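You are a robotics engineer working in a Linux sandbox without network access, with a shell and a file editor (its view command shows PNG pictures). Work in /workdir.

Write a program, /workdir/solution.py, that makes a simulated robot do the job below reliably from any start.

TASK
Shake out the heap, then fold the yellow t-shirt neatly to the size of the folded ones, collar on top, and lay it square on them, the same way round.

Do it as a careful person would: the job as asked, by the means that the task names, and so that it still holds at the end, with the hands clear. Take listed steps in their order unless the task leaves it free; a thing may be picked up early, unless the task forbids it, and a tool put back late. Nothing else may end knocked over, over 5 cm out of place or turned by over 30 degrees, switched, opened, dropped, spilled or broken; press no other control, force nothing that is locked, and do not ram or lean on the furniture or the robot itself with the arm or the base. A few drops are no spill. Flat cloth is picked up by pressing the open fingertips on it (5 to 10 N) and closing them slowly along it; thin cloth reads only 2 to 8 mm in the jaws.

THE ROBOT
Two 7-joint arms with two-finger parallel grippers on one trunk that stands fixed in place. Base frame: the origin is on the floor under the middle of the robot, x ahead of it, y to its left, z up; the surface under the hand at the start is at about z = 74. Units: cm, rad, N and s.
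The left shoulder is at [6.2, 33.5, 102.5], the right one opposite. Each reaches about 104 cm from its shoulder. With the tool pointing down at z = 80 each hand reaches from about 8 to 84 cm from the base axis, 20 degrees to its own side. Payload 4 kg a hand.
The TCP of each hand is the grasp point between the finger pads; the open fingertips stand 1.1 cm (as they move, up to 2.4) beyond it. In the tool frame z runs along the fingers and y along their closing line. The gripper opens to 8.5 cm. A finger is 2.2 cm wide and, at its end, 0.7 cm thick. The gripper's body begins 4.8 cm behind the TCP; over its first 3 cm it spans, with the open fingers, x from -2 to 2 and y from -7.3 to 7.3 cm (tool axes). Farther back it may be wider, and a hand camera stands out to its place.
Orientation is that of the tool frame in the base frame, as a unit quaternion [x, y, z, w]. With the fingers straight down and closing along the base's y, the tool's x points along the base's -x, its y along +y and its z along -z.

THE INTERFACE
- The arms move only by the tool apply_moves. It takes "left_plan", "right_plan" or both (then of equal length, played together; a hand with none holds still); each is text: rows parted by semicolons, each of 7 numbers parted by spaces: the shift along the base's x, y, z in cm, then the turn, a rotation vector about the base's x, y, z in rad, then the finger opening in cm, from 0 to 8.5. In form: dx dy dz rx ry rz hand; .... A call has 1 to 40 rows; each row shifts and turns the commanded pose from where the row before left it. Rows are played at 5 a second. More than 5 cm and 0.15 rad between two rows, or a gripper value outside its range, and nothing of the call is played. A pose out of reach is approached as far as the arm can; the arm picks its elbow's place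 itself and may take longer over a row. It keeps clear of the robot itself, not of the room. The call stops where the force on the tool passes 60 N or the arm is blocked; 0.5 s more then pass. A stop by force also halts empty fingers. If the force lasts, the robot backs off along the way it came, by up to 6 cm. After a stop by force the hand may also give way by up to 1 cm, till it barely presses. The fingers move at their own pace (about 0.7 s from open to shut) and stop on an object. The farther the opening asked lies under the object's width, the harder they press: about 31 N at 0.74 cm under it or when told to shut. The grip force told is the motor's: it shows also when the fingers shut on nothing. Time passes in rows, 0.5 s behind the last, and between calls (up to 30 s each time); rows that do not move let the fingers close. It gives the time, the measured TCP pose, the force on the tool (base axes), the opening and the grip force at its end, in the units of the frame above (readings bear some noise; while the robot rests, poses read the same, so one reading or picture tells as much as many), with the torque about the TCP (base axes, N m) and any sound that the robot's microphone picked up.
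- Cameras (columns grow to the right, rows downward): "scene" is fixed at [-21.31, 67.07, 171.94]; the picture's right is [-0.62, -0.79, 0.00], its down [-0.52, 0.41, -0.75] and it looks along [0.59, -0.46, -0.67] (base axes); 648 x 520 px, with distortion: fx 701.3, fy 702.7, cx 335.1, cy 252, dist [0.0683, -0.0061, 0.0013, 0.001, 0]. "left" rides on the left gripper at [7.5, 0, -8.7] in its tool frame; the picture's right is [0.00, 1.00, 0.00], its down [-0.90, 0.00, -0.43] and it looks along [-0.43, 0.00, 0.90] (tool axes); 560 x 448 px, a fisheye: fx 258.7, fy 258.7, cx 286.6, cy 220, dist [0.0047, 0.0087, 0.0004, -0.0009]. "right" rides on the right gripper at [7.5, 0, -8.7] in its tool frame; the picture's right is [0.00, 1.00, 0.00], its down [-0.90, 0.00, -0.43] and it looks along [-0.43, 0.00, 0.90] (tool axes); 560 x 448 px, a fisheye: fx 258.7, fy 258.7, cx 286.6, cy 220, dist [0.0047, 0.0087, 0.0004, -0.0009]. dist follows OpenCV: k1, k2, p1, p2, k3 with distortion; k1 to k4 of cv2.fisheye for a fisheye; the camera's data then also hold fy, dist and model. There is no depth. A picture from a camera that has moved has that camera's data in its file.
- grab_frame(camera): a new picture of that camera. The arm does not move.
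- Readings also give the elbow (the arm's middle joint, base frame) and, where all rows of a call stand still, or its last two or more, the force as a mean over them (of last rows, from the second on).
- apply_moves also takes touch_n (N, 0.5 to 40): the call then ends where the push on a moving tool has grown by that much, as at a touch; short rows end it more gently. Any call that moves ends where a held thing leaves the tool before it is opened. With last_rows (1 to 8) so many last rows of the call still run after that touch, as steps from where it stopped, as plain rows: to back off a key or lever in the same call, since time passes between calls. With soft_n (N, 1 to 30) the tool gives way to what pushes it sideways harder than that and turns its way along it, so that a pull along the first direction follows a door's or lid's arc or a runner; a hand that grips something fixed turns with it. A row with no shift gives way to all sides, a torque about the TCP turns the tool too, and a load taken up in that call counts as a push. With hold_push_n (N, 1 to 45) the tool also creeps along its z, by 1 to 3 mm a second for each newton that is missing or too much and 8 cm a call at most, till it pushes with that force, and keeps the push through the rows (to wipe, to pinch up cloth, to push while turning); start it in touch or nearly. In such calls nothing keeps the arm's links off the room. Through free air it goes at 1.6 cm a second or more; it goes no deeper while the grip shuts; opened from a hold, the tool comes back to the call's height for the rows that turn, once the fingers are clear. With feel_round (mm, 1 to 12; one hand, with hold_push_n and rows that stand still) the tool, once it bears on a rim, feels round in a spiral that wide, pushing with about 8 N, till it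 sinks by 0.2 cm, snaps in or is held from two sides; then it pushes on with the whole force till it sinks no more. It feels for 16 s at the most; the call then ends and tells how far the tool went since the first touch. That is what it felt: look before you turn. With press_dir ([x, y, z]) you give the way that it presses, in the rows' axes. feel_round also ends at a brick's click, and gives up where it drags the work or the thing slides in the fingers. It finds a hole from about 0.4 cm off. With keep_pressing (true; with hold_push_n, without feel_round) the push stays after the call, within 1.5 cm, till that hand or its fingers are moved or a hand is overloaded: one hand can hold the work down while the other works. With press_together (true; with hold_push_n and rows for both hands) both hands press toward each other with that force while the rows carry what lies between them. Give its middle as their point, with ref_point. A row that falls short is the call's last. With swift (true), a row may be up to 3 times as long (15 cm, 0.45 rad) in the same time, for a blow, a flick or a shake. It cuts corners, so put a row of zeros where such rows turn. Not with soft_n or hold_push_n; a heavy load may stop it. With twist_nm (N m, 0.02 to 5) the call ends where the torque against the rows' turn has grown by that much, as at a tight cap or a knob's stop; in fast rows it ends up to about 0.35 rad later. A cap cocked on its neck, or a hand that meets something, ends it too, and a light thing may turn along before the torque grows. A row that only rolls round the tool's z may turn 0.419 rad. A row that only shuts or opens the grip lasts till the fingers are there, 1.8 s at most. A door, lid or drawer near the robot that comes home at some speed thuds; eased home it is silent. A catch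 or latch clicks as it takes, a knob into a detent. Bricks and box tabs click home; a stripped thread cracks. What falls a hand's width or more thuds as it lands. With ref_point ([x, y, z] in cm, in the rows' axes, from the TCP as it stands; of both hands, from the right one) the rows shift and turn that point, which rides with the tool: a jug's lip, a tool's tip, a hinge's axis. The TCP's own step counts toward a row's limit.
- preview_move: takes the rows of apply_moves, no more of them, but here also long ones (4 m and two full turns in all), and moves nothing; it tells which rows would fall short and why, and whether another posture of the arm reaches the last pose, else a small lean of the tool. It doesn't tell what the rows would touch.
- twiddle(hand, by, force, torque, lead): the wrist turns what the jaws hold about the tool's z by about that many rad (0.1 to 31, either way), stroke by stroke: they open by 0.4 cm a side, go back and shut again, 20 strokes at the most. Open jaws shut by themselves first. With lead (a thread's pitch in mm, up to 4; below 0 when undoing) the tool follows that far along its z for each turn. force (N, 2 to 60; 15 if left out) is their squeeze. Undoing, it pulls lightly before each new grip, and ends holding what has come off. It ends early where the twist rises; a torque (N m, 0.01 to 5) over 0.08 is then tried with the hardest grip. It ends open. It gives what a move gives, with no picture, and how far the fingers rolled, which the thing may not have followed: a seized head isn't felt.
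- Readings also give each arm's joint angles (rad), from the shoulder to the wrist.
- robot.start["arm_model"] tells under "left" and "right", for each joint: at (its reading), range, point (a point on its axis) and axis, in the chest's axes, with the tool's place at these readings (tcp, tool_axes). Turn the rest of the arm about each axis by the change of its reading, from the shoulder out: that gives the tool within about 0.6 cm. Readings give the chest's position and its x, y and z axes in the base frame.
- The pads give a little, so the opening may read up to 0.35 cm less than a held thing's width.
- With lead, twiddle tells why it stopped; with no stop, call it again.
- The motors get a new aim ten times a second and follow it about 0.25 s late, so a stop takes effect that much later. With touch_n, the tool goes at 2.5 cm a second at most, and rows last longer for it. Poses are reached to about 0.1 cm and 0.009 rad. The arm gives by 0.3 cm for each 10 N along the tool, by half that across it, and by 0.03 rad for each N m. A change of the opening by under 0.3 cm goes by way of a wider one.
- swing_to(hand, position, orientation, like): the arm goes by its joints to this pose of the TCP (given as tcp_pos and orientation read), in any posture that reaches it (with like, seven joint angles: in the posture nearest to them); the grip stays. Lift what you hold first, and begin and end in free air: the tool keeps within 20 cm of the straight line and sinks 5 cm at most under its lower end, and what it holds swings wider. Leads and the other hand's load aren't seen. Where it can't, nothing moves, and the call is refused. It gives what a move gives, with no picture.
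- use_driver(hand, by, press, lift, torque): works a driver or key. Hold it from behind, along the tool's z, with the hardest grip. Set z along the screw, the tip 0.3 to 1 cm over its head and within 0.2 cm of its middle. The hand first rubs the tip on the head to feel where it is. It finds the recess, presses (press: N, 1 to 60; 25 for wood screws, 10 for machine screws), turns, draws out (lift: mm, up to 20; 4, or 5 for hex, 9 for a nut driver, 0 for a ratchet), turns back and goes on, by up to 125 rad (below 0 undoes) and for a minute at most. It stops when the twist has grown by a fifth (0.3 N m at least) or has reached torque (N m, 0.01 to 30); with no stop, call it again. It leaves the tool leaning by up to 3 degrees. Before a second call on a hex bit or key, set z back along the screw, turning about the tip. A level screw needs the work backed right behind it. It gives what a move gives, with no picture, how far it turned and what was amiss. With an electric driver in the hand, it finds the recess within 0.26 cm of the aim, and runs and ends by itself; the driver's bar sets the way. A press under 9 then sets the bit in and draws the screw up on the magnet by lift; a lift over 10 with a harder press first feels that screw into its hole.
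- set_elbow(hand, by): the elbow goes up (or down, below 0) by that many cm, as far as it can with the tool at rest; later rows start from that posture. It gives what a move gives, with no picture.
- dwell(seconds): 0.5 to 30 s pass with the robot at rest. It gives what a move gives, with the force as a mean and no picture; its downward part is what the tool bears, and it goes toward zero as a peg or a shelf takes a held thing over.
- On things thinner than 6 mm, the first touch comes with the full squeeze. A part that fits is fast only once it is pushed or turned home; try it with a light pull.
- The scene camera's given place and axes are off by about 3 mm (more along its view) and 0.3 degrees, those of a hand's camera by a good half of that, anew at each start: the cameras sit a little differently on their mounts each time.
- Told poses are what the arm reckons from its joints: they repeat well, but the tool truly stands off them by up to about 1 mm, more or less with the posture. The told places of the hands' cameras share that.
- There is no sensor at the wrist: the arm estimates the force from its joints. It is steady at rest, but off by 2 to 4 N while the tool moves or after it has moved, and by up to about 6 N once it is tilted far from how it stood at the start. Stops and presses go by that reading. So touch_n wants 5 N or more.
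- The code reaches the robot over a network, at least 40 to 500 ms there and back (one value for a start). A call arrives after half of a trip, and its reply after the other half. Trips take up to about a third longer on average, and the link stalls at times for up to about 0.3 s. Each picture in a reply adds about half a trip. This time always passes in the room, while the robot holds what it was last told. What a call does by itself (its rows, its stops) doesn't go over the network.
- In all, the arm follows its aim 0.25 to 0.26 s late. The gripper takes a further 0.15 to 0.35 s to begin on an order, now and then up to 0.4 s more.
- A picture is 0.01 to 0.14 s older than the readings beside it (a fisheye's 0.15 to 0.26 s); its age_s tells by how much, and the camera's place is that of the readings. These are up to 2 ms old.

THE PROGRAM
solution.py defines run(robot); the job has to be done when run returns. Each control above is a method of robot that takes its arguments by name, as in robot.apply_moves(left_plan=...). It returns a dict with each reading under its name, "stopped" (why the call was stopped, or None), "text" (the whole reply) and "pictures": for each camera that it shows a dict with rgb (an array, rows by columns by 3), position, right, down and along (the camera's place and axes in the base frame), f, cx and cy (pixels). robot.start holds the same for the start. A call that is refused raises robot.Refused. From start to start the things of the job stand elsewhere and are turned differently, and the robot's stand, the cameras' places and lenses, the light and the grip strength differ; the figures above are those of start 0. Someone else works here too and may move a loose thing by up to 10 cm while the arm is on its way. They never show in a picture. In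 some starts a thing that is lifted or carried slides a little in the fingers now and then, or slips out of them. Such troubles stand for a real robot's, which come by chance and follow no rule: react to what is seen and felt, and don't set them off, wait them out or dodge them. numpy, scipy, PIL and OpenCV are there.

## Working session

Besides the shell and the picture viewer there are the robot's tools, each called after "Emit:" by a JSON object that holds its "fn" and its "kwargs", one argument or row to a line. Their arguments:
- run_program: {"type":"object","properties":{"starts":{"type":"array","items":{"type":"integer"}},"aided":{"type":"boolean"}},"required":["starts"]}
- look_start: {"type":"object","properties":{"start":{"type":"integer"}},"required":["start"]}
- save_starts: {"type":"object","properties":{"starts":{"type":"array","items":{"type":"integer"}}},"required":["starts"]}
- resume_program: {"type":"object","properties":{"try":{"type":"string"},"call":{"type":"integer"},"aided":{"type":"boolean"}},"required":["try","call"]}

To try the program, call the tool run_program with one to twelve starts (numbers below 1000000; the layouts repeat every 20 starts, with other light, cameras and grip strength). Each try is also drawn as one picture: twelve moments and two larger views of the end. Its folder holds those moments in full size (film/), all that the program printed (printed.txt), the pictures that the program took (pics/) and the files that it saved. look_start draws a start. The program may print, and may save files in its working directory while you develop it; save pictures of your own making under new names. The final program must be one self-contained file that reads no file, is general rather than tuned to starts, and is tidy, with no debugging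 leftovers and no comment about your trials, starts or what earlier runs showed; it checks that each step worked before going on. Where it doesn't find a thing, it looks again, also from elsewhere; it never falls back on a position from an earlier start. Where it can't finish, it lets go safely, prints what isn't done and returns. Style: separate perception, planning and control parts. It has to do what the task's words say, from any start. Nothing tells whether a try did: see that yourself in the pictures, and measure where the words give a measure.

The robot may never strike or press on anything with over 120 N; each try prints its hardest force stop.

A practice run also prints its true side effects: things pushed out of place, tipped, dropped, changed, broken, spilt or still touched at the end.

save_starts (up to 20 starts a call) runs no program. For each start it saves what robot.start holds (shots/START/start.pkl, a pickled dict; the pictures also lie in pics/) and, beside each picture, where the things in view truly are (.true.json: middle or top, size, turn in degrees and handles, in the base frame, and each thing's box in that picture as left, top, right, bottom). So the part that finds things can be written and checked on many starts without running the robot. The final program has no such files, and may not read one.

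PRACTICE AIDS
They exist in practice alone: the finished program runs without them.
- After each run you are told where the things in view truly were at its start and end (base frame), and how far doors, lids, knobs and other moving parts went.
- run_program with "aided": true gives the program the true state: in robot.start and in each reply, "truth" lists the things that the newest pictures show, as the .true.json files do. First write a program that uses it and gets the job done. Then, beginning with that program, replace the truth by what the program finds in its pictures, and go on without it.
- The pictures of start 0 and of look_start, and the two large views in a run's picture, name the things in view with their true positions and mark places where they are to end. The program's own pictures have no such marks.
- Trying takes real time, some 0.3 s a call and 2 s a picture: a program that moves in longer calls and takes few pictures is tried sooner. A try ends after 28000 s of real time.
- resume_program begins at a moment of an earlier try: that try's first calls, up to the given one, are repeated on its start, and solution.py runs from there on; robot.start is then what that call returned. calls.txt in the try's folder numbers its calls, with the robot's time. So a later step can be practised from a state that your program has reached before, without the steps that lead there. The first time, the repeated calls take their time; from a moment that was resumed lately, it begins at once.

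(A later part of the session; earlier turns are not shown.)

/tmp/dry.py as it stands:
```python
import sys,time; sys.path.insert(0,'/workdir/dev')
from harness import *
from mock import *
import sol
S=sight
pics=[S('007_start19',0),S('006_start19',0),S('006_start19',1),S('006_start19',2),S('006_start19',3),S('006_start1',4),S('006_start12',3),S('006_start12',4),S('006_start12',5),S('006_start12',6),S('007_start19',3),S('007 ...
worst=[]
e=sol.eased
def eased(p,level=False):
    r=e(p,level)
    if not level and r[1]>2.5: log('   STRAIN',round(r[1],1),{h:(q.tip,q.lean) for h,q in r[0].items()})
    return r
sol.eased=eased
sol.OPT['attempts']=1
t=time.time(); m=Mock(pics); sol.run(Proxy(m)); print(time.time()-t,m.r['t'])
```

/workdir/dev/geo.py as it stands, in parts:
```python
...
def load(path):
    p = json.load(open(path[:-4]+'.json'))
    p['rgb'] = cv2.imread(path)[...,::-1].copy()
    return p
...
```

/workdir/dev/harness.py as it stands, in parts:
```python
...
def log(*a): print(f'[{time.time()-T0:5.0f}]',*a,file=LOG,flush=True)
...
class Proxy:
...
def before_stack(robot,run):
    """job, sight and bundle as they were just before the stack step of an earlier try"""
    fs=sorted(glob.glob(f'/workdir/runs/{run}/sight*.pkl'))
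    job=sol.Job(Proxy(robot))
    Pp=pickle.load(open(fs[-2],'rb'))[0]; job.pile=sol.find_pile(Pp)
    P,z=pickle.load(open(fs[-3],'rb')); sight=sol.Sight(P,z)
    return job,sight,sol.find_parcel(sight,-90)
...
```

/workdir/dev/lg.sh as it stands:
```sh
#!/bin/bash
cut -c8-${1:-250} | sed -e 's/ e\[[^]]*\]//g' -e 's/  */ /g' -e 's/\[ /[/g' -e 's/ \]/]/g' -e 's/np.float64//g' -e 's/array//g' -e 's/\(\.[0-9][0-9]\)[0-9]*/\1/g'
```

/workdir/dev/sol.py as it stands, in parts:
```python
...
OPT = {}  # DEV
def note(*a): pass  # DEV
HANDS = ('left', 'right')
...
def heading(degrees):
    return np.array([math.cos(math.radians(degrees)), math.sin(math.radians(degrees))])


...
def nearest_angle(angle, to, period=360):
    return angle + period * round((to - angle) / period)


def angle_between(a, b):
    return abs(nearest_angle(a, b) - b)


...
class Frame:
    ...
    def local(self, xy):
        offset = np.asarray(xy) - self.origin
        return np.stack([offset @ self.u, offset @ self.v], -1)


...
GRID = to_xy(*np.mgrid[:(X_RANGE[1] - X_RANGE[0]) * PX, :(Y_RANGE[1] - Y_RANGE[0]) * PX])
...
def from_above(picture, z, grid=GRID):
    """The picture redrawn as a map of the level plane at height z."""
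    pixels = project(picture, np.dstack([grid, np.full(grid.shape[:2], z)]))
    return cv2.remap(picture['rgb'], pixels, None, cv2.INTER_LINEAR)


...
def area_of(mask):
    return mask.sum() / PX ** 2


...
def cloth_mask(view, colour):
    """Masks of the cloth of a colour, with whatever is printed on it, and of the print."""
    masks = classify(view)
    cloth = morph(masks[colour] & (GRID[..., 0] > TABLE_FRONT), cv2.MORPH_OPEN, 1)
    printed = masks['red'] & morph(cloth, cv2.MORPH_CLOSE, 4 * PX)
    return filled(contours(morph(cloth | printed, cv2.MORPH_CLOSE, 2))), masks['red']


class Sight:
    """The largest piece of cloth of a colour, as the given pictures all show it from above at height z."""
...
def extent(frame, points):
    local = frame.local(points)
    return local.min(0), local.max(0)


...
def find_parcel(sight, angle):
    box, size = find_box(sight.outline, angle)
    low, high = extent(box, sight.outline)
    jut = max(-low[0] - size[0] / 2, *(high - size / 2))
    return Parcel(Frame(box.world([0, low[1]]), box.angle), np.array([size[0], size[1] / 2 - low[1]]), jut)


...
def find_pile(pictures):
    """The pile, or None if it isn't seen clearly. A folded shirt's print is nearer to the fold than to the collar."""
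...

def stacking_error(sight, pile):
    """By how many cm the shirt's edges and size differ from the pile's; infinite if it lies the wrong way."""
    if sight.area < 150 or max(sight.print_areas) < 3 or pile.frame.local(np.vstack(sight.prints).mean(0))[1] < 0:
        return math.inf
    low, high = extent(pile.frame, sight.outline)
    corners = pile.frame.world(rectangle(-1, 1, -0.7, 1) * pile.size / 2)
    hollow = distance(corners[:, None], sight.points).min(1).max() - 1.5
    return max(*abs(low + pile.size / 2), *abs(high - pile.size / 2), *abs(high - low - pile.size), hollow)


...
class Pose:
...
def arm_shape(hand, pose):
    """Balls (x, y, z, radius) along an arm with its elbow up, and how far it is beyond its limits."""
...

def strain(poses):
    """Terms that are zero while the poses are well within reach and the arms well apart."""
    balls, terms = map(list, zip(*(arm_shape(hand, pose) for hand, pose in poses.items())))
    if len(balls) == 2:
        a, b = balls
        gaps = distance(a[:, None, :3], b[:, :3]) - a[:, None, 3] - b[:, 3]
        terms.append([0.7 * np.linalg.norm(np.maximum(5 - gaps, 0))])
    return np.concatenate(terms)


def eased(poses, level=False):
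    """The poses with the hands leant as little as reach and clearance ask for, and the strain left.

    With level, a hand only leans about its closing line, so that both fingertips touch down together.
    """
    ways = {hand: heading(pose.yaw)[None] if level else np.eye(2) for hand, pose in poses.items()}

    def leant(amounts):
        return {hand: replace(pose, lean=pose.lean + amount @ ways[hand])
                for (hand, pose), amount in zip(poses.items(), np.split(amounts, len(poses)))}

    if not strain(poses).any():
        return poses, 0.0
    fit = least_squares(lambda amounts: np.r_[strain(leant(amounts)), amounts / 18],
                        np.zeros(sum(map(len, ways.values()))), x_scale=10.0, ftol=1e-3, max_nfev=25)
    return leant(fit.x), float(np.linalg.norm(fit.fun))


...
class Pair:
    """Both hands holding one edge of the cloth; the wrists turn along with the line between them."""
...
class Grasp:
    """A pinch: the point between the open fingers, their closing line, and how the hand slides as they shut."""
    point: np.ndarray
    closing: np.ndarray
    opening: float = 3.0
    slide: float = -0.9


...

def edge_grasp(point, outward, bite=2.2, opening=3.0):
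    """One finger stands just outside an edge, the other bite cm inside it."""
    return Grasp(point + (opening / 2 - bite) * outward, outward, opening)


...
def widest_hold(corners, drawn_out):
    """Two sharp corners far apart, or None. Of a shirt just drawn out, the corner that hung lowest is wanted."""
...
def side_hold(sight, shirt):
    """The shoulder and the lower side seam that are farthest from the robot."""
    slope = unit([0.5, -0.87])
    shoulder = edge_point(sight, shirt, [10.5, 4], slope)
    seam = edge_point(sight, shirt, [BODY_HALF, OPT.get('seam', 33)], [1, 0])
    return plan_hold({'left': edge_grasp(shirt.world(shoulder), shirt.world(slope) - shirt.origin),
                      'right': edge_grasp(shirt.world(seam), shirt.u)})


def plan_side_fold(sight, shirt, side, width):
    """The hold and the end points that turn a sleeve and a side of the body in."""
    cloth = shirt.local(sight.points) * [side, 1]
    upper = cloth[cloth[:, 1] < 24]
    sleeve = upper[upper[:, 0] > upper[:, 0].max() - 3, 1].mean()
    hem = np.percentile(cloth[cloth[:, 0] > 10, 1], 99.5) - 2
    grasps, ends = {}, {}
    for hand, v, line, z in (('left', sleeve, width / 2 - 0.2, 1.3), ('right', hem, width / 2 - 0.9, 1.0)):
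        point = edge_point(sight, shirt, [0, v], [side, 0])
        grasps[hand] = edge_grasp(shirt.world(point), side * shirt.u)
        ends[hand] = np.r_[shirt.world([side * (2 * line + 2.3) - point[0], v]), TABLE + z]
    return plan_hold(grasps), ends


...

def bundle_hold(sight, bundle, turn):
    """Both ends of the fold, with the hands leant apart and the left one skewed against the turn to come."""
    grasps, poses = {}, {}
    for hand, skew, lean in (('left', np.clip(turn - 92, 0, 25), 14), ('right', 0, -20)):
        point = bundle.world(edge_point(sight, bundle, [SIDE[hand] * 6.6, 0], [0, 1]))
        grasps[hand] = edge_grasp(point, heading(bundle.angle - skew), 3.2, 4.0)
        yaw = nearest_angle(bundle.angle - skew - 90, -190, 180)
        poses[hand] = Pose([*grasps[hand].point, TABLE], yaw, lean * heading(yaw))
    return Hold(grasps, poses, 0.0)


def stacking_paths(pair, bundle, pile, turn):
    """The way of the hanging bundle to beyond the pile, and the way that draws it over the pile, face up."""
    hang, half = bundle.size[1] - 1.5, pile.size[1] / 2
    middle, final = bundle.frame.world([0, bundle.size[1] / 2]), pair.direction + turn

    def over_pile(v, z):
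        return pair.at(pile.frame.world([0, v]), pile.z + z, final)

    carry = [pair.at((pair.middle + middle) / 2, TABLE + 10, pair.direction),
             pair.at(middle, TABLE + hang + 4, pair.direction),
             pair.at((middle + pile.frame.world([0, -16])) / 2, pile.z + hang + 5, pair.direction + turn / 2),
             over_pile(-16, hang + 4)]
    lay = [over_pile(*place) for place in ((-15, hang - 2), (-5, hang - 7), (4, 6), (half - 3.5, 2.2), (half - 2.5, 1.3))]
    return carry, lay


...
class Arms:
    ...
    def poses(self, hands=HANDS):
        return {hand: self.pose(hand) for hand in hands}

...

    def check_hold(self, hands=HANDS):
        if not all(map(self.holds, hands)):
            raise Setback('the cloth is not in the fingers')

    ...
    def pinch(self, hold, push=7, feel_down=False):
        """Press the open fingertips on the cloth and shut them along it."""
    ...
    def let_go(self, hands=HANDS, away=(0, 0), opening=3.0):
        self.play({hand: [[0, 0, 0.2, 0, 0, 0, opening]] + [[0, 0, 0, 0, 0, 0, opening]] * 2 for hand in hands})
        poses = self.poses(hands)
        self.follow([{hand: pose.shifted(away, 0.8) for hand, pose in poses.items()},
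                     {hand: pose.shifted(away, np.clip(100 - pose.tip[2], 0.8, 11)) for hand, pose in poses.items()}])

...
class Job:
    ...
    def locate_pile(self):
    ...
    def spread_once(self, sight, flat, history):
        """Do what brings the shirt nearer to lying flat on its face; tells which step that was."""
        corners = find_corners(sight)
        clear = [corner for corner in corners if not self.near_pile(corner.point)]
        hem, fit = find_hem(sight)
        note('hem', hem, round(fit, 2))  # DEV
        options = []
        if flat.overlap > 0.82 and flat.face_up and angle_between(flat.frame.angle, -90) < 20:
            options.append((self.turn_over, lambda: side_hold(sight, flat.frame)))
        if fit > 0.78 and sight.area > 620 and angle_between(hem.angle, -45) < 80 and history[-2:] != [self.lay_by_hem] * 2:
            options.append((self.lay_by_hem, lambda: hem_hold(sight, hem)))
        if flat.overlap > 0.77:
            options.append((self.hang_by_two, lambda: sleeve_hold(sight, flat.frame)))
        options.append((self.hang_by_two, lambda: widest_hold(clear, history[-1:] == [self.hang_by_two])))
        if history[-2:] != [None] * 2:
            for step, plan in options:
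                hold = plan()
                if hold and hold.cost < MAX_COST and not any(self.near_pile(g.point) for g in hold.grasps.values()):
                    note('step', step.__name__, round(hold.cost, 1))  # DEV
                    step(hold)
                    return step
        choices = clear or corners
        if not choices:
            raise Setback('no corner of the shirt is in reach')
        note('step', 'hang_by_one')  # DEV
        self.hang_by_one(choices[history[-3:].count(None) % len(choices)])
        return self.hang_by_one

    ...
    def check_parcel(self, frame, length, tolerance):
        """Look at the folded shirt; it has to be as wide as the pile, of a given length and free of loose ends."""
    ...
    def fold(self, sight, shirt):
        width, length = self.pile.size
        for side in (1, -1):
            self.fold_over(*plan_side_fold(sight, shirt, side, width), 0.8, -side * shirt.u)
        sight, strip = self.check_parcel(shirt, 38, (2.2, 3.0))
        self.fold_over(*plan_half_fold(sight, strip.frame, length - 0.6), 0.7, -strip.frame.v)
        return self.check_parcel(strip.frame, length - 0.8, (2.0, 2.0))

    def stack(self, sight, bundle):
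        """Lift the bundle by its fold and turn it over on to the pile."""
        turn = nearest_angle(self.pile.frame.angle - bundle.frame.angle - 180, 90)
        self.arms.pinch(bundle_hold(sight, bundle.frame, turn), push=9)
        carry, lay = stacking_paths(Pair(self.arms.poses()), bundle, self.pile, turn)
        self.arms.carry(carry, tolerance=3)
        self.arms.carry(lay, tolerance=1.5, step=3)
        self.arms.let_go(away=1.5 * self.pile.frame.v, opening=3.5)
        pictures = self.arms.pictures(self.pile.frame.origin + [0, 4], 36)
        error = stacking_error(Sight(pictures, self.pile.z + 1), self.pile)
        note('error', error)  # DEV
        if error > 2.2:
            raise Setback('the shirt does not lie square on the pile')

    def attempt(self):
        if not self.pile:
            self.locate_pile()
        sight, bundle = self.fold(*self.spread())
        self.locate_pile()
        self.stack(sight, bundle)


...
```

```bash
cd /workdir; python3 - <<'EOF'
s=open('dev/sol.py').read()
def rep(a,b):
    global s
    assert s.count(a)==1,(s.count(a),a)
    s=s.replace(a,b)
rep('''    """Terms that are zero while the poses are well within reach and the arms well apart."""
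    balls, terms = map(list, zip(*(arm_shape(hand, pose) for hand, pose in poses.items())))
    if len(balls) == 2:
''','''    """Terms that are zero while the poses are well within reach and, if asked, the arms well apart."""
    balls, terms = map(list, zip(*(arm_shape(hand, pose) for hand, pose in poses.items())))
    if apart and len(balls) == 2:
''')
rep('def strain(poses):','def strain(poses, apart=True):')
rep('''    if not strain(poses).any():
        return poses, 0.0
    fit = least_squares(lambda amounts: np.r_[strain(leant(amounts)), amounts / 18],
                        np.zeros(sum(map(len, ways.values()))), x_scale=10.0, ftol=1e-3, max_nfev=25)
''','''    def solve(guess, apart):
        return least_squares(lambda amounts: np.r_[strain(leant(amounts), apart), amounts / 18], guess,
                             x_scale=10.0, ftol=1e-3, max_nfev=25)

    if not strain(poses).any():
        return poses, 0.0
    within_reach = solve(np.zeros(sum(map(len, ways.values()))), False)
    fit = solve(within_reach.x, True)
''')
rep('''def edge_grasp(point, outward, bite=2.2, opening=3.0):
    """One finger stands just outside an edge, the other bite cm inside it."""
    return Grasp(point + (opening / 2 - bite) * outward, outward, opening)
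''','''def edge_grasp(point, outward, bite=2.2, opening=3.0, slide=-0.9):
    """One finger stands just outside an edge, the other bite cm inside it."""
    return Grasp(point + (opening / 2 - bite) * outward, outward, opening, slide)
''')
rep('''    opening: float = 3.0
    slide: float = -0.9
''','''    opening: float
    slide: float
''')
rep("heading(bundle.angle - skew), 3.2, 4.0)","heading(bundle.angle - skew), 3.2, 4.6, -1.2)")
rep("(4, 6), (half - 3.5, 2.2), (half - 2.5, 1.3))]","(2.5, 7.5), (half - 4.1, 4.3))]")
rep("width / 2 - 0.2, 1.3), ('right', hem, width / 2 - 0.9, 1.0))","width / 2 - 0.5, 1.3), ('right', hem, width / 2 - 1.0, 1.0))")
rep("OPT.get('seam', 33)","34")
rep("length - 0.6), 0.7,","length - 1.1), 0.7,")
rep("length - 0.8, (2.0, 2.0))","length - 1.3, (2.0, 2.0))")
rep("if fit > 0.78 and sight.area > 620 and angle_between(hem.angle, -45) < 80 and history[-2:] != [self.lay_by_hem] * 2:",
    """hem_shows = fit > (0.78 if flat.overlap > 0.8 else 0.9) and sight.area > 620
        if hem_shows and angle_between(hem.angle, -45) < 80 and history[-2:] != [self.lay_by_hem] * 2:""")
rep('''        options.append((self.hang_by_two, lambda: widest_hold(clear, history[-1:] == [self.hang_by_two])))
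''','''        patience = 2 if sight.area < 660 else 3
        twisted = history[-patience:] == [self.hang_by_two] * patience
        if twisted:
            clear.sort(key=lambda corner: -corner.point[0])
        else:
            options.append((self.hang_by_two, lambda: widest_hold(clear, history[-1:] == [self.hang_by_two])))
''')
rep('''    def stack(self, sight, bundle):
        """Lift the bundle by its fold and turn it over on to the pile."""
        turn = nearest_angle(self.pile.frame.angle - bundle.frame.angle - 180, 90)
        self.arms.pinch(bundle_hold(sight, bundle.frame, turn), push=9)
''','''    def take_bundle(self, sight, bundle, tries=3):
        """Pinch the bundle's fold, again if the fingers have caught only its upper layers."""
        self.arms.pinch(bundle_hold(sight, bundle.frame, stacking_turn(bundle.frame, self.pile)), push=9)
        if tries == 1 or self.arms.thinnest_hold() > 0.45:
            return bundle
        note('setback', 'thin')  # DEV
        self.arms.let_go(opening=4.6)
        return self.take_bundle(*self.check_parcel(bundle.frame, bundle.size[1], (2.0, 2.0)), tries - 1)

    def stack(self, sight, bundle):
        """Lift the bundle by its fold and turn it over on to the pile."""
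        bundle = self.take_bundle(sight, bundle)
''')
rep("stacking_paths(Pair(self.arms.poses()), bundle, self.pile, turn)","stacking_paths(Pair(self.arms.poses()), bundle, self.pile)")
rep("def stacking_paths(pair, bundle, pile, turn):","def stacking_paths(pair, bundle, pile):")
rep("    hang, half = bundle.size[1] - 1.5, pile.size[1] / 2\n","    hang, half, turn = bundle.size[1] - 1.0, pile.size[1] / 2, stacking_turn(bundle.frame, pile)\n")
rep('''def bundle_hold(sight, bundle, turn):''','''def stacking_turn(bundle, pile):
    """The turn about the vertical after which the bundle, once turned over, lies the same way round as the pile."""
    return nearest_angle(pile.frame.angle - bundle.angle - 180, 90)


def bundle_hold(sight, bundle, turn):''')
rep('''    def check_hold(self, hands=HANDS):''','''    def thinnest_hold(self):
        return min(self.reading[hand + '_opening'] for hand in HANDS)

    def check_hold(self, hands=HANDS):''')
rep('''        error = stacking_error(Sight(pictures, self.pile.z + 1), self.pile)
        note('error', error)  # DEV
        if error > 2.2:
''','''        error = stacking_error(Sight(pictures, self.pile.z + 1.7), self.pile)
        uncovered = Sight(pictures, self.pile.z - 0.5, 'pink').area
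        note('error', error, uncovered)  # DEV
        if error > 2.5 or uncovered > 70:
''')
open('dev/sol.py','w').write(s)
EOF
python3 - <<'EOF'
import sys,glob,pickle; sys.path.insert(0,'/workdir/dev')
from sol import *
for r,base in [(f'016_start{s}',)*2 for s in (12,6,5,4,7,11,2)]+[(f'0{k}_start6','016_start6') for k in (24,25,26,27)]:
    pile=find_pile(pickle.load(open(sorted(glob.glob(f'/workdir/runs/{base}/sight*.pkl'))[-2],'rb'))[0])
    P=pickle.load(open(sorted(glob.glob(f'/workdir/runs/{r}/sight*.pkl'))[-1],'rb'))[0]
    s=Sight(P,pile.z+1.7); lo,hi=extent(pile.frame,s.outline)
    print(r,pile.size.round(1),round(pile.z,1),round(stacking_error(s,pile),2),(lo+pile.size/2).round(1),(hi-pile.size/2).round(1),Sight(P,pile.z-0.5,'pink').area, round(find_parcel(s,pile.frame.angle).jut,1))
EOF
cat > solution.py <<'EOF'
import sys; sys.path.insert(0,'/workdir/dev')
from harness import *
def run(robot):
    job,sight,bundle=before_stack(robot,'016_start2')
    sol.OPT.update(steps=2)
    try: job.attempt()
    except sol.Setback as e: log(e)
    job.locate_pile()
EOF
tail -3 runs/016_start2/calls.txt
```

```text
016_start12 [17.9 19.7] 77.8 1.89 [-0.6 -0.4] [ 1.3 -0.1] 58.76 1.2
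016_start6 [18.  19.7] 77.3 2.09 [-0.6 -0.1] [1.5 0.3] 51.84 0.8
016_start5 [17.9 19.7] 77.7 1.96 [-0.5  0.1] [ 1.4 -0. ] 58.96 1.0
016_start4 [17.8 19.9] 77.7 2.07 [-0.4 -1.7] [ 1.7 -0.2] 73.92 0.7
016_start7 [17.7 19.7] 77.8 1.17 [-0.6 -0.8] [0.5 0.1] 57.44 0.8
016_start11 [17.8 19.7] 77.6 1.75 [-1.1 -0.8] [0.7 0. ] 52.32 0.6
016_start2 [17.7 19.6] 77.8 3.66 [-1.1 -1. ] [ 2.6 -0.1] 67.36 1.0
024_start6 [18.  19.7] 77.3 1.9 [-0.4  0.3] [1.5 1.1] 53.24 0.7
025_start6 [18.  19.7] 77.3 1.99 [-0.6  0.2] [1.4 1.1] 51.64 0.7
026_start6 [18.  19.7] 77.3 1.89 [-0.3 -0. ] [1.6 0.8] 52.2 0.8
027_start6 [18.  19.7] 77.3 1.91 [-0.5  0.7] [1.4 1.3] 47.16 0.9
128 262.2 s grab_frame
129 264.6 s apply_moves
130 265.8 s apply_moves
```

```bash
cd /workdir; python3 - <<'EOF'
s=open('dev/sol.py').read()
def rep(a,b):
    global s
    assert s.count(a)==1,(s.count(a),a)
    s=s.replace(a,b)
rep('''        error = stacking_error(Sight(pictures, self.pile.z + 1.7), self.pile)
        uncovered = Sight(pictures, self.pile.z - 0.5, 'pink').area
        note('error', error, uncovered)  # DEV
        if error > 2.5 or uncovered > 70:
''','''        error = stacking_error(pictures, self.pile)
        note('error', error)  # DEV
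        if error > 2.5:
''')
rep('''def stacking_error(sight, pile):
    """By how many cm the shirt's edges and size differ from the pile's; infinite if it lies the wrong way."""
    if sight.area''','''def stacking_error(pictures, pile):
    """By how many cm the shirt's edges and size differ from the pile's; infinite if it lies the wrong way."""
    sight, beneath = Sight(pictures, pile.z + 1.7), Sight(pictures, pile.z - 0.5, 'pink')
    if sight.area''')
rep('''    return max(*abs(low + pile.size / 2), *abs(high - pile.size / 2), *abs(high - low - pile.size), hollow)
''','''    pile_shift = (abs(pile.frame.local(beneath.points)) - pile.size / 2).max(initial=0)
    return max(*abs(low + pile.size / 2), *abs(high - pile.size / 2), *abs(high - low - pile.size), hollow, pile_shift)
''')
open('dev/sol.py','w').write(s)
EOF
python3 - <<'EOF'
import sys,glob,pickle; sys.path.insert(0,'/workdir/dev')
from sol import *
for r,base in [(f'016_start{s}',)*2 for s in (12,6,5,4,7,11,2)]+[(f'0{k}_start6','016_start6') for k in (24,25,26,27)]:
    pile=find_pile(pickle.load(open(sorted(glob.glob(f'/workdir/runs/{base}/sight*.pkl'))[-2],'rb'))[0])
    P=pickle.load(open(sorted(glob.glob(f'/workdir/runs/{r}/sight*.pkl'))[-1],'rb'))[0]
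    b=Sight(P,pile.z-0.5,'pink')
    print(r,round(stacking_error(P,pile),2),(abs(pile.frame.local(b.points)) - pile.size / 2).max(0).round(1),pile.frame.local(b.points).mean(0).round(1))
EOF
wc -l runs/016_start2/calls.txt
```

```text
016_start12 76.44 [76.4 36.7] [-69.8  41.5]
016_start6 65.69 [65.7 47.1] [-59.5  49.1]
016_start5 70.17 [70.2 49. ] [-63.8  51.6]
016_start4 86.26 [86.3  5.5] [-79.3  12.4]
016_start7 84.97 [85.  2.] [-79.   -6.3]
016_start11 87.68 [87.7 -2. ] [-79.9  -2.4]
016_start2 85.96 [86.  18.8] [-79.5 -19.7]
024_start6 66.68 [66.7 47.6] [-59.9  49.3]
025_start6 65.87 [65.9 47.2] [-59.4  49.1]
026_start6 65.69 [65.7 47.1] [-59.1  48.9]
027_start6 66.78 [66.8 47.7] [-61.3  50. ]
130 runs/016_start2/calls.txt
```

Emit:
{"fn": "resume_program", "kwargs": {
  "try": "016_start2",
  "call": 128
}}

```text
start 2: the program ran to its end; ended at 342 s after 34 calls; force stops 0; side effects: none; picture: runs/029_start2/film.png
truly, at the start (base frame, cm): yellow t-shirt middle [45.2, 14.6, 77.4], its own corners (two of the hem, then the upper outer ends) [[54.8, 17.7, 74.3], [45.6, 18.1, 74.1], [38.3, 21.8, 74.4], [48.6, 5.1, 74.1]], the middle of its top edge [35.7, 10.6, 75.1], 23% lying open; folded pink t-shirt middle [45.8, -26.7, 77.0], turned -59.0 degrees; folded blue t-shirt middle [45.8, -26.0, 75.0], turned -62.0 degrees
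truly, at the end (base frame, cm): yellow t-shirt middle [44.8, 23.0, 75.5], its own corners (two of the hem, then the upper outer ends) [[43.6, 45.9, 75.2], [38.0, 29.1, 74.1], [53.5, 11.9, 74.4], [51.5, 21.0, 74.5]], the middle of its top edge [45.4, 9.3, 75.8], 38% lying open; folded pink t-shirt middle [45.8, -26.7, 77.0], turned -59.0 degrees; folded blue t-shirt middle [45.8, -26.0, 75.0], turned -62.0 degrees
```

```bash
cd /workdir; python3 - <<'EOF'
s=open('dev/sol.py').read()
def rep(a,b):
    global s
    assert s.count(a)==1,(s.count(a),a)
    s=s.replace(a,b)
rep('''    sight, beneath = Sight(pictures, pile.z + 1.7), Sight(pictures, pile.z - 0.5, 'pink')
    if sight.area''','''    sight = Sight(pictures, pile.z + 1.7)
    if pile_has_moved(pictures, pile) or sight.area''')
rep('''    pile_shift = (abs(pile.frame.local(beneath.points)) - pile.size / 2).max(initial=0)
''','')
rep(", hollow, pile_shift)",", hollow)")
rep('''def stacking_error(pictures, pile):''','''def pile_has_moved(pictures, pile):
    """Whether pink cloth shows beside the place where the pile stood."""
    pink = np.all([cloth_mask(from_above(picture, pile.z - 1), 'pink')[0] for picture in pictures], 0)
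    outside = (abs(pile.frame.local(GRID)) - pile.size / 2).max(-1)
    return area_of(pink & (outside > 2) & (outside < 10)) > 12


def stacking_error(pictures, pile):''')
open('dev/sol.py','w').write(s)
EOF
python3 - <<'EOF'
import sys,glob,pickle; sys.path.insert(0,'/workdir/dev')
from sol import *
for r,base in [(f'016_start{s}',)*2 for s in (12,6,5,4,7,11,2)]+[(f'0{k}_start6','016_start6') for k in (24,25,26,27)]:
    pile=find_pile(pickle.load(open(sorted(glob.glob(f'/workdir/runs/{base}/sight*.pkl'))[-2],'rb'))[0])
    P=pickle.load(open(sorted(glob.glob(f'/workdir/runs/{r}/sight*.pkl'))[-1],'rb'))[0]
    pink = np.all([cloth_mask(from_above(picture, pile.z - 1), 'pink')[0] for picture in P], 0)
    outside = (abs(pile.frame.local(GRID)) - pile.size / 2).max(-1)
    print(r,round(stacking_error(P,pile),2),area_of(pink & (outside > 2) & (outside < 10)),end='; ')
EOF
echo; cat runs/029_start2/log.txt | bash dev/lg.sh 300 | sed 's/ q[-0-9.,]*//g' | cut -c1-190 | grep -v "pictures\|sight"
```

```text
016_start12 1.89 0.0; 016_start6 2.09 0.0; 016_start5 1.96 0.0; 016_start4 2.07 0.0; 016_start7 1.17 0.0; 016_start11 1.75 0.64; 016_start2 3.66 0.0; 024_start6 1.9 0.0; 025_start6 1.99 0.0; 026_start6 1.89 0.0; 027_start6 1.91 0.0; 
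 >>> see 391 Flat(frame=Frame(origin=([27.5, -32.2]), angle=12), overlap=(0.35), flaw=(482.76), face_up=True)
 >>> hem Frame(origin=([46.1, -38.3]), angle=297) 0.6
 >>> step hang_by_one
 #7 t=272.6 hang_by_one l:[42.1 49. 112.] y-180 ln[0 0] F[0 0 0] o8.51 g0 
 #8 t=274.5 pinch/hang_by_one r:[37. -26.6 86.8] y-106 ln[0 0] F[1 -2 -1] o4.03 g0 
 #9 t=279.1 pinch/hang_by_one r:[36.9 -26.5 78.5] y-106 ln[0 0] F[0 -1 4] o4.03 g1 STOP stopped in row 10 (right hand): the force on the tool changed by as much as was asked; the commanded p
 #10 t=280.6 pinch/hang_by_one r:[37. -26.5 78.5] y-106 ln[1 0] F[-1 -1 6] o4.08 g1 
 #11 t=282.7 pinch/hang_by_one r:[38. -26.9 78.7] y-106 ln[0 0] F[0 0 6] o0.64 g16 
 #12 t=285.8 tighten/pinch/hang_by_one r:[38. -26.8 78.9] y-106 ln[0 0] F[0 0 1] o0.51 g38 
 #13 t=290.6 hang_by_one r:[43.8 14.8 127.7] y-106 ln[21 27] F[0 -1 -2] o0.4 g39 
 #14 t=296.5 shake/hang_by_one r:[43.8 14.8 127.6] y-106 ln[21 27] F[-1 -3 -1] o0.35 g39 
 #15 t=300.9 hang_by_one r:[46. -2. 76.1] y-106 ln[0 0] F[0 1 0] o0.32 g39 
 #16 t=302.2 let_go/hang_by_one r:[46. -2. 76.2] y-106 ln[0 0] F[0 0 -1] o4.03 g0 
 #17 t=303.8 let_go/hang_by_one r:[46. -2. 87.2] y-106 ln[0 0] F[0 -1 -1] o4.03 g0 
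 >>> see 264 Flat(frame=Frame(origin=([30.6, 7.8]), angle=0), overlap=(0.23), flaw=(612.48), face_up=False)
 >>> hem Frame(origin=([43.8, 15.6]), angle=129) 0.53
 >>> step hang_by_one
 #21 t=310.7 hang_by_one r:[42.1 -38.9 112.] y-180 ln[0 0] F[-1 0 -1] o8.48 g0 
 #22 t=313.0 pinch/hang_by_one l:[35.1 8.2 86.8] y-289 ln[0 0] F[0 1 1] o4.03 g0 
 #23 t=314.5 pinch/hang_by_one l:[35.4 8.2 74.3] y-288 ln[0 -1] F[1 2 10] o4.08 g1 
 #24 t=316.1 pinch/hang_by_one l:[35.3 8.2 74.3] y-288 ln[0 -1] F[0 2 8] o4.03 g0 
 #25 t=318.3 pinch/hang_by_one l:[36.3 7.7 74.5] y-288 ln[0 -1] F[2 0 6] o0.45 g16 
 #26 t=321.0 tighten/pinch/hang_by_one l:[36.3 7.7 74.6] y-288 ln[0 -1] F[1 1 2] o0.35 g38 
 #27 t=324.4 hang_by_one l:[43.9 15.2 127.8] y-288 ln[15 -7] F[1 2 0] o0.35 g39 
 #28 t=329.4 shake/hang_by_one l:[43.8 15.1 127.8] y-288 ln[15 -7] F[0 0 2] o0.35 g39 
 #29 t=334.1 hang_by_one l:[44.1 43. 76.1] y-288 ln[0 0] F[0 1 1] o0.35 g39 
 #30 t=335.5 let_go/hang_by_one l:[44.1 43. 76.2] y-288 ln[0 0] F[1 0 0] o3.97 g0 
 #31 t=337.0 let_go/hang_by_one l:[44.1 43. 87.3] y-288 ln[0 0] F[-1 1 1] o3.97 g0 
 the shirt would not lie flat
 >>> pile (Frame(origin=([45.8, -26.8]), angle=(-150.12)), ([17.7, 19.7]), (77.81))
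```

View /workdir/runs/029_start2/film.png

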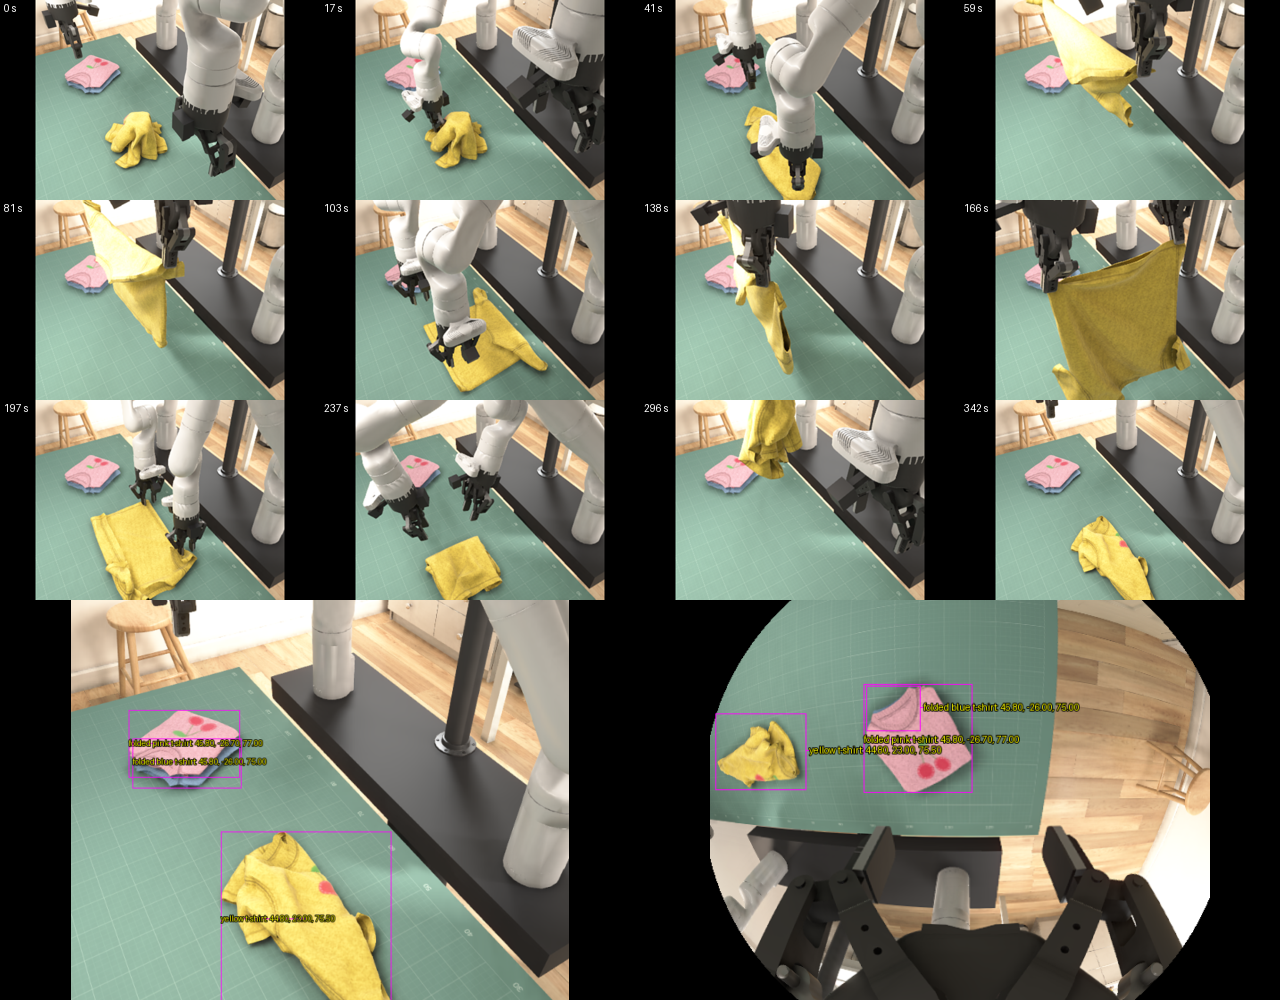

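```bash
cd /workdir; cat > solution.py <<'EOF'
import sys; sys.path.insert(0,'/workdir/dev')
from harness import *
def run(robot):
    sol.OPT.update(steps=15,attempts=2)
    sol.run(Proxy(robot))
EOF
cd /tmp/dry_start1 && python3 /tmp/dry.py 2>&1 | tail -5
```

```text
The shirt is not folded on the pile: a fold came out untidy.
7.5297040939331055 258.6000000000002
```

Emit:
{"fn": "run_program", "kwargs": {
  "starts": [300,301,303,309,310,313,314,315,316,317,318,319],
  "aided": false
}}

```text
start 300: the program ran to its end; ended at 269 s after 128 calls; force stops 0; side effects: none; picture: runs/030_start300/film.png
truly, at the start (base frame, cm): yellow t-shirt middle [45.1, 14.6, 77.4], its own corners (two of the hem, then the upper outer ends) [[54.8, 17.8, 74.3], [45.6, 18.1, 74.1], [38.3, 21.8, 74.4], [48.6, 5.1, 74.1]], the middle of its top edge [35.7, 10.6, 75.1], 23% lying open; folded pink t-shirt middle [41.0, -26.6, 77.0], turned -110.0 degrees; folded blue t-shirt middle [41.3, -26.3, 75.0], turned -113.0 degrees
truly, at the end (base frame, cm): yellow t-shirt middle [40.6, -26.0, 79.4], its own corners (two of the hem, then the upper outer ends) [[51.5, -23.6, 78.9], [48.4, -35.6, 78.8], [45.7, -26.9, 79.6], [42.0, -21.3, 79.4]], the middle of its top edge [49.6, -28.4, 78.6], 28% lying open; folded pink t-shirt middle [41.0, -26.6, 77.0], turned -110.0 degrees; folded blue t-shirt middle [41.3, -26.3, 75.0], turned -113.0 degrees
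The shirt lies folded on the pile.

start 301: the program ran to its end; ended at 253 s after 116 calls; force stops 0; side effects: none; picture: runs/030_start301/film.png
truly, at the start (base frame, cm): yellow t-shirt middle [45.8, 12.2, 77.1], its own corners (two of the hem, then the upper outer ends) [[39.9, 12.0, 74.2], [40.7, 16.9, 74.1], [44.9, 21.7, 74.1], [48.3, 9.9, 74.1]], the middle of its top edge [44.0, 16.2, 77.6], 20% lying open; folded pink t-shirt middle [42.8, -23.5, 77.0], turned -115.0 degrees; folded blue t-shirt middle [43.0, -23.3, 75.0], turned -118.0 degrees
truly, at the end (base frame, cm): yellow t-shirt middle [42.9, -23.6, 79.4], its own corners (two of the hem, then the upper outer ends) [[53.3, -22.2, 78.7], [47.6, -33.8, 78.2], [43.5, -28.9, 78.9], [49.7, -20.7, 79.6]], the middle of its top edge [51.9, -28.2, 78.0], 29% lying open; folded pink t-shirt middle [42.7, -23.5, 77.0], turned -115.0 degrees; folded blue t-shirt middle [43.0, -23.3, 75.0], turned -118.0 degrees
The shirt lies folded on the pile.

start 303: the program ran to its end; ended at 250 s after 130 calls; force stops 0; side effects: none; picture: runs/030_start303/film.png
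truly, at the start (base frame, cm): yellow t-shirt middle [45.1, 14.6, 77.4], its own corners (two of the hem, then the upper outer ends) [[54.8, 17.8, 74.3], [45.6, 18.1, 74.1], [38.3, 21.8, 74.4], [48.6, 5.1, 74.1]], the middle of its top edge [35.7, 10.6, 75.1], 23% lying open; folded pink t-shirt middle [43.3, -26.1, 77.0], turned -69.0 degrees; folded blue t-shirt middle [43.6, -25.0, 75.0], turned -71.0 degrees
truly, at the end (base frame, cm): yellow t-shirt middle [42.3, -27.0, 79.5], its own corners (two of the hem, then the upper outer ends) [[48.4, -19.2, 78.9], [53.3, -27.2, 79.3], [46.5, -27.9, 79.4], [39.5, -24.5, 79.3]], the middle of its top edge [51.6, -23.0, 78.5], 28% lying open; folded pink t-shirt middle [43.3, -26.1, 77.0], turned -69.0 degrees; folded blue t-shirt middle [43.6, -25.0, 75.0], turned -71.0 degrees
The shirt lies folded on the pile.

start 309: the program ran to its end; ended at 431 s after 228 calls; force stops 0; side effects: none; picture: runs/030_start309/film.png
truly, at the start (base frame, cm): yellow t-shirt middle [44.2, 14.8, 77.1], its own corners (two of the hem, then the upper outer ends) [[50.1, 15.0, 74.2], [49.3, 10.1, 74.1], [45.1, 5.3, 74.1], [41.7, 17.1, 74.1]], the middle of its top edge [45.9, 10.8, 77.6], 20% lying open; folded pink t-shirt middle [46.0, -23.8, 77.0], turned -102.0 degrees; folded blue t-shirt middle [46.5, -23.5, 75.0], turned -104.0 degrees
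truly, at the end (base frame, cm): yellow t-shirt middle [45.8, -23.9, 79.4], its own corners (two of the hem, then the upper outer ends) [[56.1, -17.7, 78.6], [52.8, -29.4, 79.1], [50.6, -31.0, 80.3], [48.4, -22.7, 78.6]], the middle of its top edge [55.9, -25.8, 78.1], 30% lying open; folded pink t-shirt middle [46.0, -23.8, 77.0], turned -102.0 degrees; folded blue t-shirt middle [46.5, -23.5, 75.0], turned -104.0 degrees
The shirt lies folded on the pile.

start 310: the program ran to its end; ended at 484 s after 230 calls; force stops 0; side effects: none; picture: runs/030_start310/film.png
truly, at the start (base frame, cm): yellow t-shirt middle [45.2, 14.6, 77.4], its own corners (two of the hem, then the upper outer ends) [[54.8, 17.7, 74.3], [45.6, 18.1, 74.1], [38.3, 21.8, 74.4], [48.6, 5.1, 74.1]], the middle of its top edge [35.7, 10.6, 75.1], 23% lying open; folded pink t-shirt middle [43.9, -23.6, 77.0], turned -53.0 degrees; folded blue t-shirt middle [43.8, -23.4, 75.0], turned -55.0 degrees
truly, at the end (base frame, cm): yellow t-shirt middle [42.3, -25.3, 79.6], its own corners (two of the hem, then the upper outer ends) [[45.3, -16.3, 78.6], [53.2, -22.3, 78.9], [49.3, -25.7, 79.2], [39.8, -27.2, 79.0]], the middle of its top edge [49.4, -18.6, 78.4], 27% lying open; folded pink t-shirt middle [43.9, -23.6, 77.0], turned -53.0 degrees; folded blue t-shirt middle [43.8, -23.4, 75.0], turned -55.0 degrees
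The shirt lies folded on the pile.

start 313: the program ran to its end; ended at 474 s after 238 calls; force stops 0; side effects: none; picture: runs/030_start313/film.png
truly, at the start (base frame, cm): yellow t-shirt middle [45.8, 12.2, 77.1], its own corners (two of the hem, then the upper outer ends) [[39.9, 12.0, 74.2], [40.7, 16.9, 74.1], [44.8, 21.8, 74.1], [48.3, 9.9, 74.1]], the middle of its top edge [44.0, 16.3, 77.6], 20% lying open; folded pink t-shirt middle [39.6, -24.8, 77.0], turned -106.0 degrees; folded blue t-shirt middle [40.0, -24.5, 75.0], turned -108.0 degrees
truly, at the end (base frame, cm): yellow t-shirt middle [38.1, -24.0, 79.5], its own corners (two of the hem, then the upper outer ends) [[48.2, -23.6, 79.0], [45.5, -31.4, 79.1], [39.6, -27.1, 79.5], [42.5, -20.3, 79.4]], the middle of its top edge [47.8, -26.6, 79.2], 26% lying open; folded pink t-shirt middle [39.6, -24.8, 77.0], turned -106.0 degrees; folded blue t-shirt middle [40.0, -24.5, 75.0], turned -108.0 degrees
The shirt lies folded on the pile.

start 314: the program ran to its end; ended at 325 s after 177 calls; force stops 0; side effects: none; picture: runs/030_start314/film.png
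truly, at the start (base frame, cm): yellow t-shirt middle [45.1, 14.6, 77.4], its own corners (two of the hem, then the upper outer ends) [[54.8, 17.8, 74.3], [45.6, 18.1, 74.1], [38.3, 21.8, 74.4], [48.6, 5.1, 74.1]], the middle of its top edge [35.7, 10.6, 75.1], 23% lying open; folded pink t-shirt middle [46.4, -27.8, 77.0], turned -67.0 degrees; folded blue t-shirt middle [46.6, -26.7, 75.0], turned -70.0 degrees
truly, at the end (base frame, cm): yellow t-shirt middle [45.5, -27.4, 79.4], its own corners (two of the hem, then the upper outer ends) [[50.5, -18.4, 79.1], [57.7, -30.4, 79.0], [48.0, -22.8, 78.8], [44.5, -26.4, 79.1]], the middle of its top edge [54.4, -22.7, 78.2], 28% lying open; folded pink t-shirt middle [46.4, -27.8, 77.0], turned -67.0 degrees; folded blue t-shirt middle [46.6, -26.7, 75.0], turned -70.0 degrees
The shirt lies folded on the pile.

start 315: the program ran to its end; ended at 226 s after 120 calls; force stops 0; side effects: none; picture: runs/030_start315/film.png
truly, at the start (base frame, cm): yellow t-shirt middle [45.8, 12.2, 77.1], its own corners (two of the hem, then the upper outer ends) [[39.9, 12.0, 74.2], [40.7, 16.9, 74.1], [44.8, 21.8, 74.1], [48.3, 9.9, 74.1]], the middle of its top edge [44.0, 16.3, 77.6], 20% lying open; folded pink t-shirt middle [40.5, -24.7, 77.0], turned -120.0 degrees; folded blue t-shirt middle [40.7, -24.3, 75.0], turned -123.0 degrees
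truly, at the end (base frame, cm): yellow t-shirt middle [40.2, -25.6, 79.4], its own corners (two of the hem, then the upper outer ends) [[50.2, -25.9, 78.7], [43.5, -36.3, 78.3], [39.5, -32.5, 79.1], [45.7, -25.6, 79.7]], the middle of its top edge [49.1, -30.6, 77.9], 28% lying open; folded pink t-shirt middle [40.5, -24.7, 77.0], turned -120.0 degrees; folded blue t-shirt middle [40.7, -24.3, 75.0], turned -123.0 degrees
The shirt lies folded on the pile.

start 316: the program ran to its end; ended at 169 s after 89 calls; force stops 0; side effects: none; picture: runs/030_start316/film.png
truly, at the start (base frame, cm): yellow t-shirt middle [44.2, 14.8, 77.1], its own corners (two of the hem, then the upper outer ends) [[50.1, 15.0, 74.2], [49.3, 10.1, 74.1], [45.1, 5.3, 74.1], [41.7, 17.1, 74.1]], the middle of its top edge [46.0, 10.8, 77.6], 20% lying open; folded pink t-shirt middle [45.0, -28.8, 77.0], turned -107.0 degrees; folded blue t-shirt middle [45.3, -28.5, 75.0], turned -109.0 degrees
truly, at the end (base frame, cm): yellow t-shirt middle [43.0, -28.8, 79.3], its own corners (two of the hem, then the upper outer ends) [[54.4, -27.5, 78.8], [50.2, -38.9, 79.2], [40.2, -35.4, 78.9], [46.1, -27.6, 79.5]], the middle of its top edge [51.2, -33.2, 78.8], 28% lying open; folded pink t-shirt middle [45.0, -28.8, 77.0], turned -107.0 degrees; folded blue t-shirt middle [45.3, -28.5, 75.0], turned -109.0 degrees
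The shirt lies folded on the pile.

start 317: the program ran to its end; ended at 359 s after 166 calls; force stops 0; side effects: none; picture: runs/030_start317/film.png
truly, at the start (base frame, cm): yellow t-shirt middle [45.2, 14.6, 77.4], its own corners (two of the hem, then the upper outer ends) [[54.8, 17.7, 74.3], [45.6, 18.1, 74.1], [38.3, 21.8, 74.4], [48.6, 5.1, 74.1]], the middle of its top edge [35.7, 10.6, 75.1], 23% lying open; folded pink t-shirt middle [46.2, -21.9, 77.0], turned -63.0 degrees; folded blue t-shirt middle [46.3, -21.1, 75.0], turned -65.0 degrees
truly, at the end (base frame, cm): yellow t-shirt middle [45.6, -22.2, 79.4], its own corners (two of the hem, then the upper outer ends) [[49.2, -12.8, 78.9], [56.9, -22.2, 78.9], [52.2, -23.3, 79.1], [43.5, -21.0, 79.4]], the middle of its top edge [53.6, -16.8, 78.2], 28% lying open; folded pink t-shirt middle [46.2, -21.9, 77.0], turned -63.0 degrees; folded blue t-shirt middle [46.3, -21.1, 75.0], turned -65.0 degrees
The shirt lies folded on the pile.

start 318: the program ran to its end; ended at 254 s after 128 calls; force stops 0; side effects: none; picture: runs/030_start318/film.png
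truly, at the start (base frame, cm): yellow t-shirt middle [44.2, 14.8, 77.1], its own corners (two of the hem, then the upper outer ends) [[50.1, 15.0, 74.2], [49.3, 10.1, 74.1], [45.1, 5.3, 74.1], [41.7, 17.1, 74.1]], the middle of its top edge [45.9, 10.8, 77.6], 20% lying open; folded pink t-shirt middle [46.2, -22.0, 77.0], turned -71.0 degrees; folded blue t-shirt middle [46.4, -21.0, 75.0], turned -73.0 degrees
truly, at the end (base frame, cm): yellow t-shirt middle [44.3, -22.4, 79.4], its own corners (two of the hem, then the upper outer ends) [[50.2, -14.0, 79.1], [56.5, -23.6, 79.0], [47.9, -20.5, 80.2], [40.4, -18.5, 79.0]], the middle of its top edge [53.3, -18.5, 78.4], 27% lying open; folded pink t-shirt middle [46.2, -22.0, 77.0], turned -71.0 degrees; folded blue t-shirt middle [46.4, -21.0, 75.0], turned -73.0 degrees
The shirt lies folded on the pile.

start 319: the program ran to its end; ended at 197 s after 105 calls; force stops 0; side effects: none; picture: runs/030_start319/film.png
truly, at the start (base frame, cm): yellow t-shirt middle [44.8, 12.4, 77.4], its own corners (two of the hem, then the upper outer ends) [[35.2, 9.3, 74.3], [44.4, 8.9, 74.1], [51.7, 5.2, 74.4], [41.4, 21.9, 74.1]], the middle of its top edge [54.3, 16.4, 75.1], 23% lying open; folded pink t-shirt middle [45.8, -28.0, 77.0], turned -75.0 degrees; folded blue t-shirt middle [46.2, -27.0, 75.0], turned -78.0 degrees
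truly, at the end (base frame, cm): yellow t-shirt middle [45.4, -28.2, 79.4], its own corners (two of the hem, then the upper outer ends) [[52.0, -20.3, 79.1], [57.2, -34.7, 78.2], [48.7, -33.8, 79.9], [49.1, -24.0, 79.6]], the middle of its top edge [54.8, -25.9, 78.3], 29% lying open; folded blue t-shirt middle [46.2, -27.0, 75.0], turned -78.0 degrees
The shirt lies folded on the pile.
```

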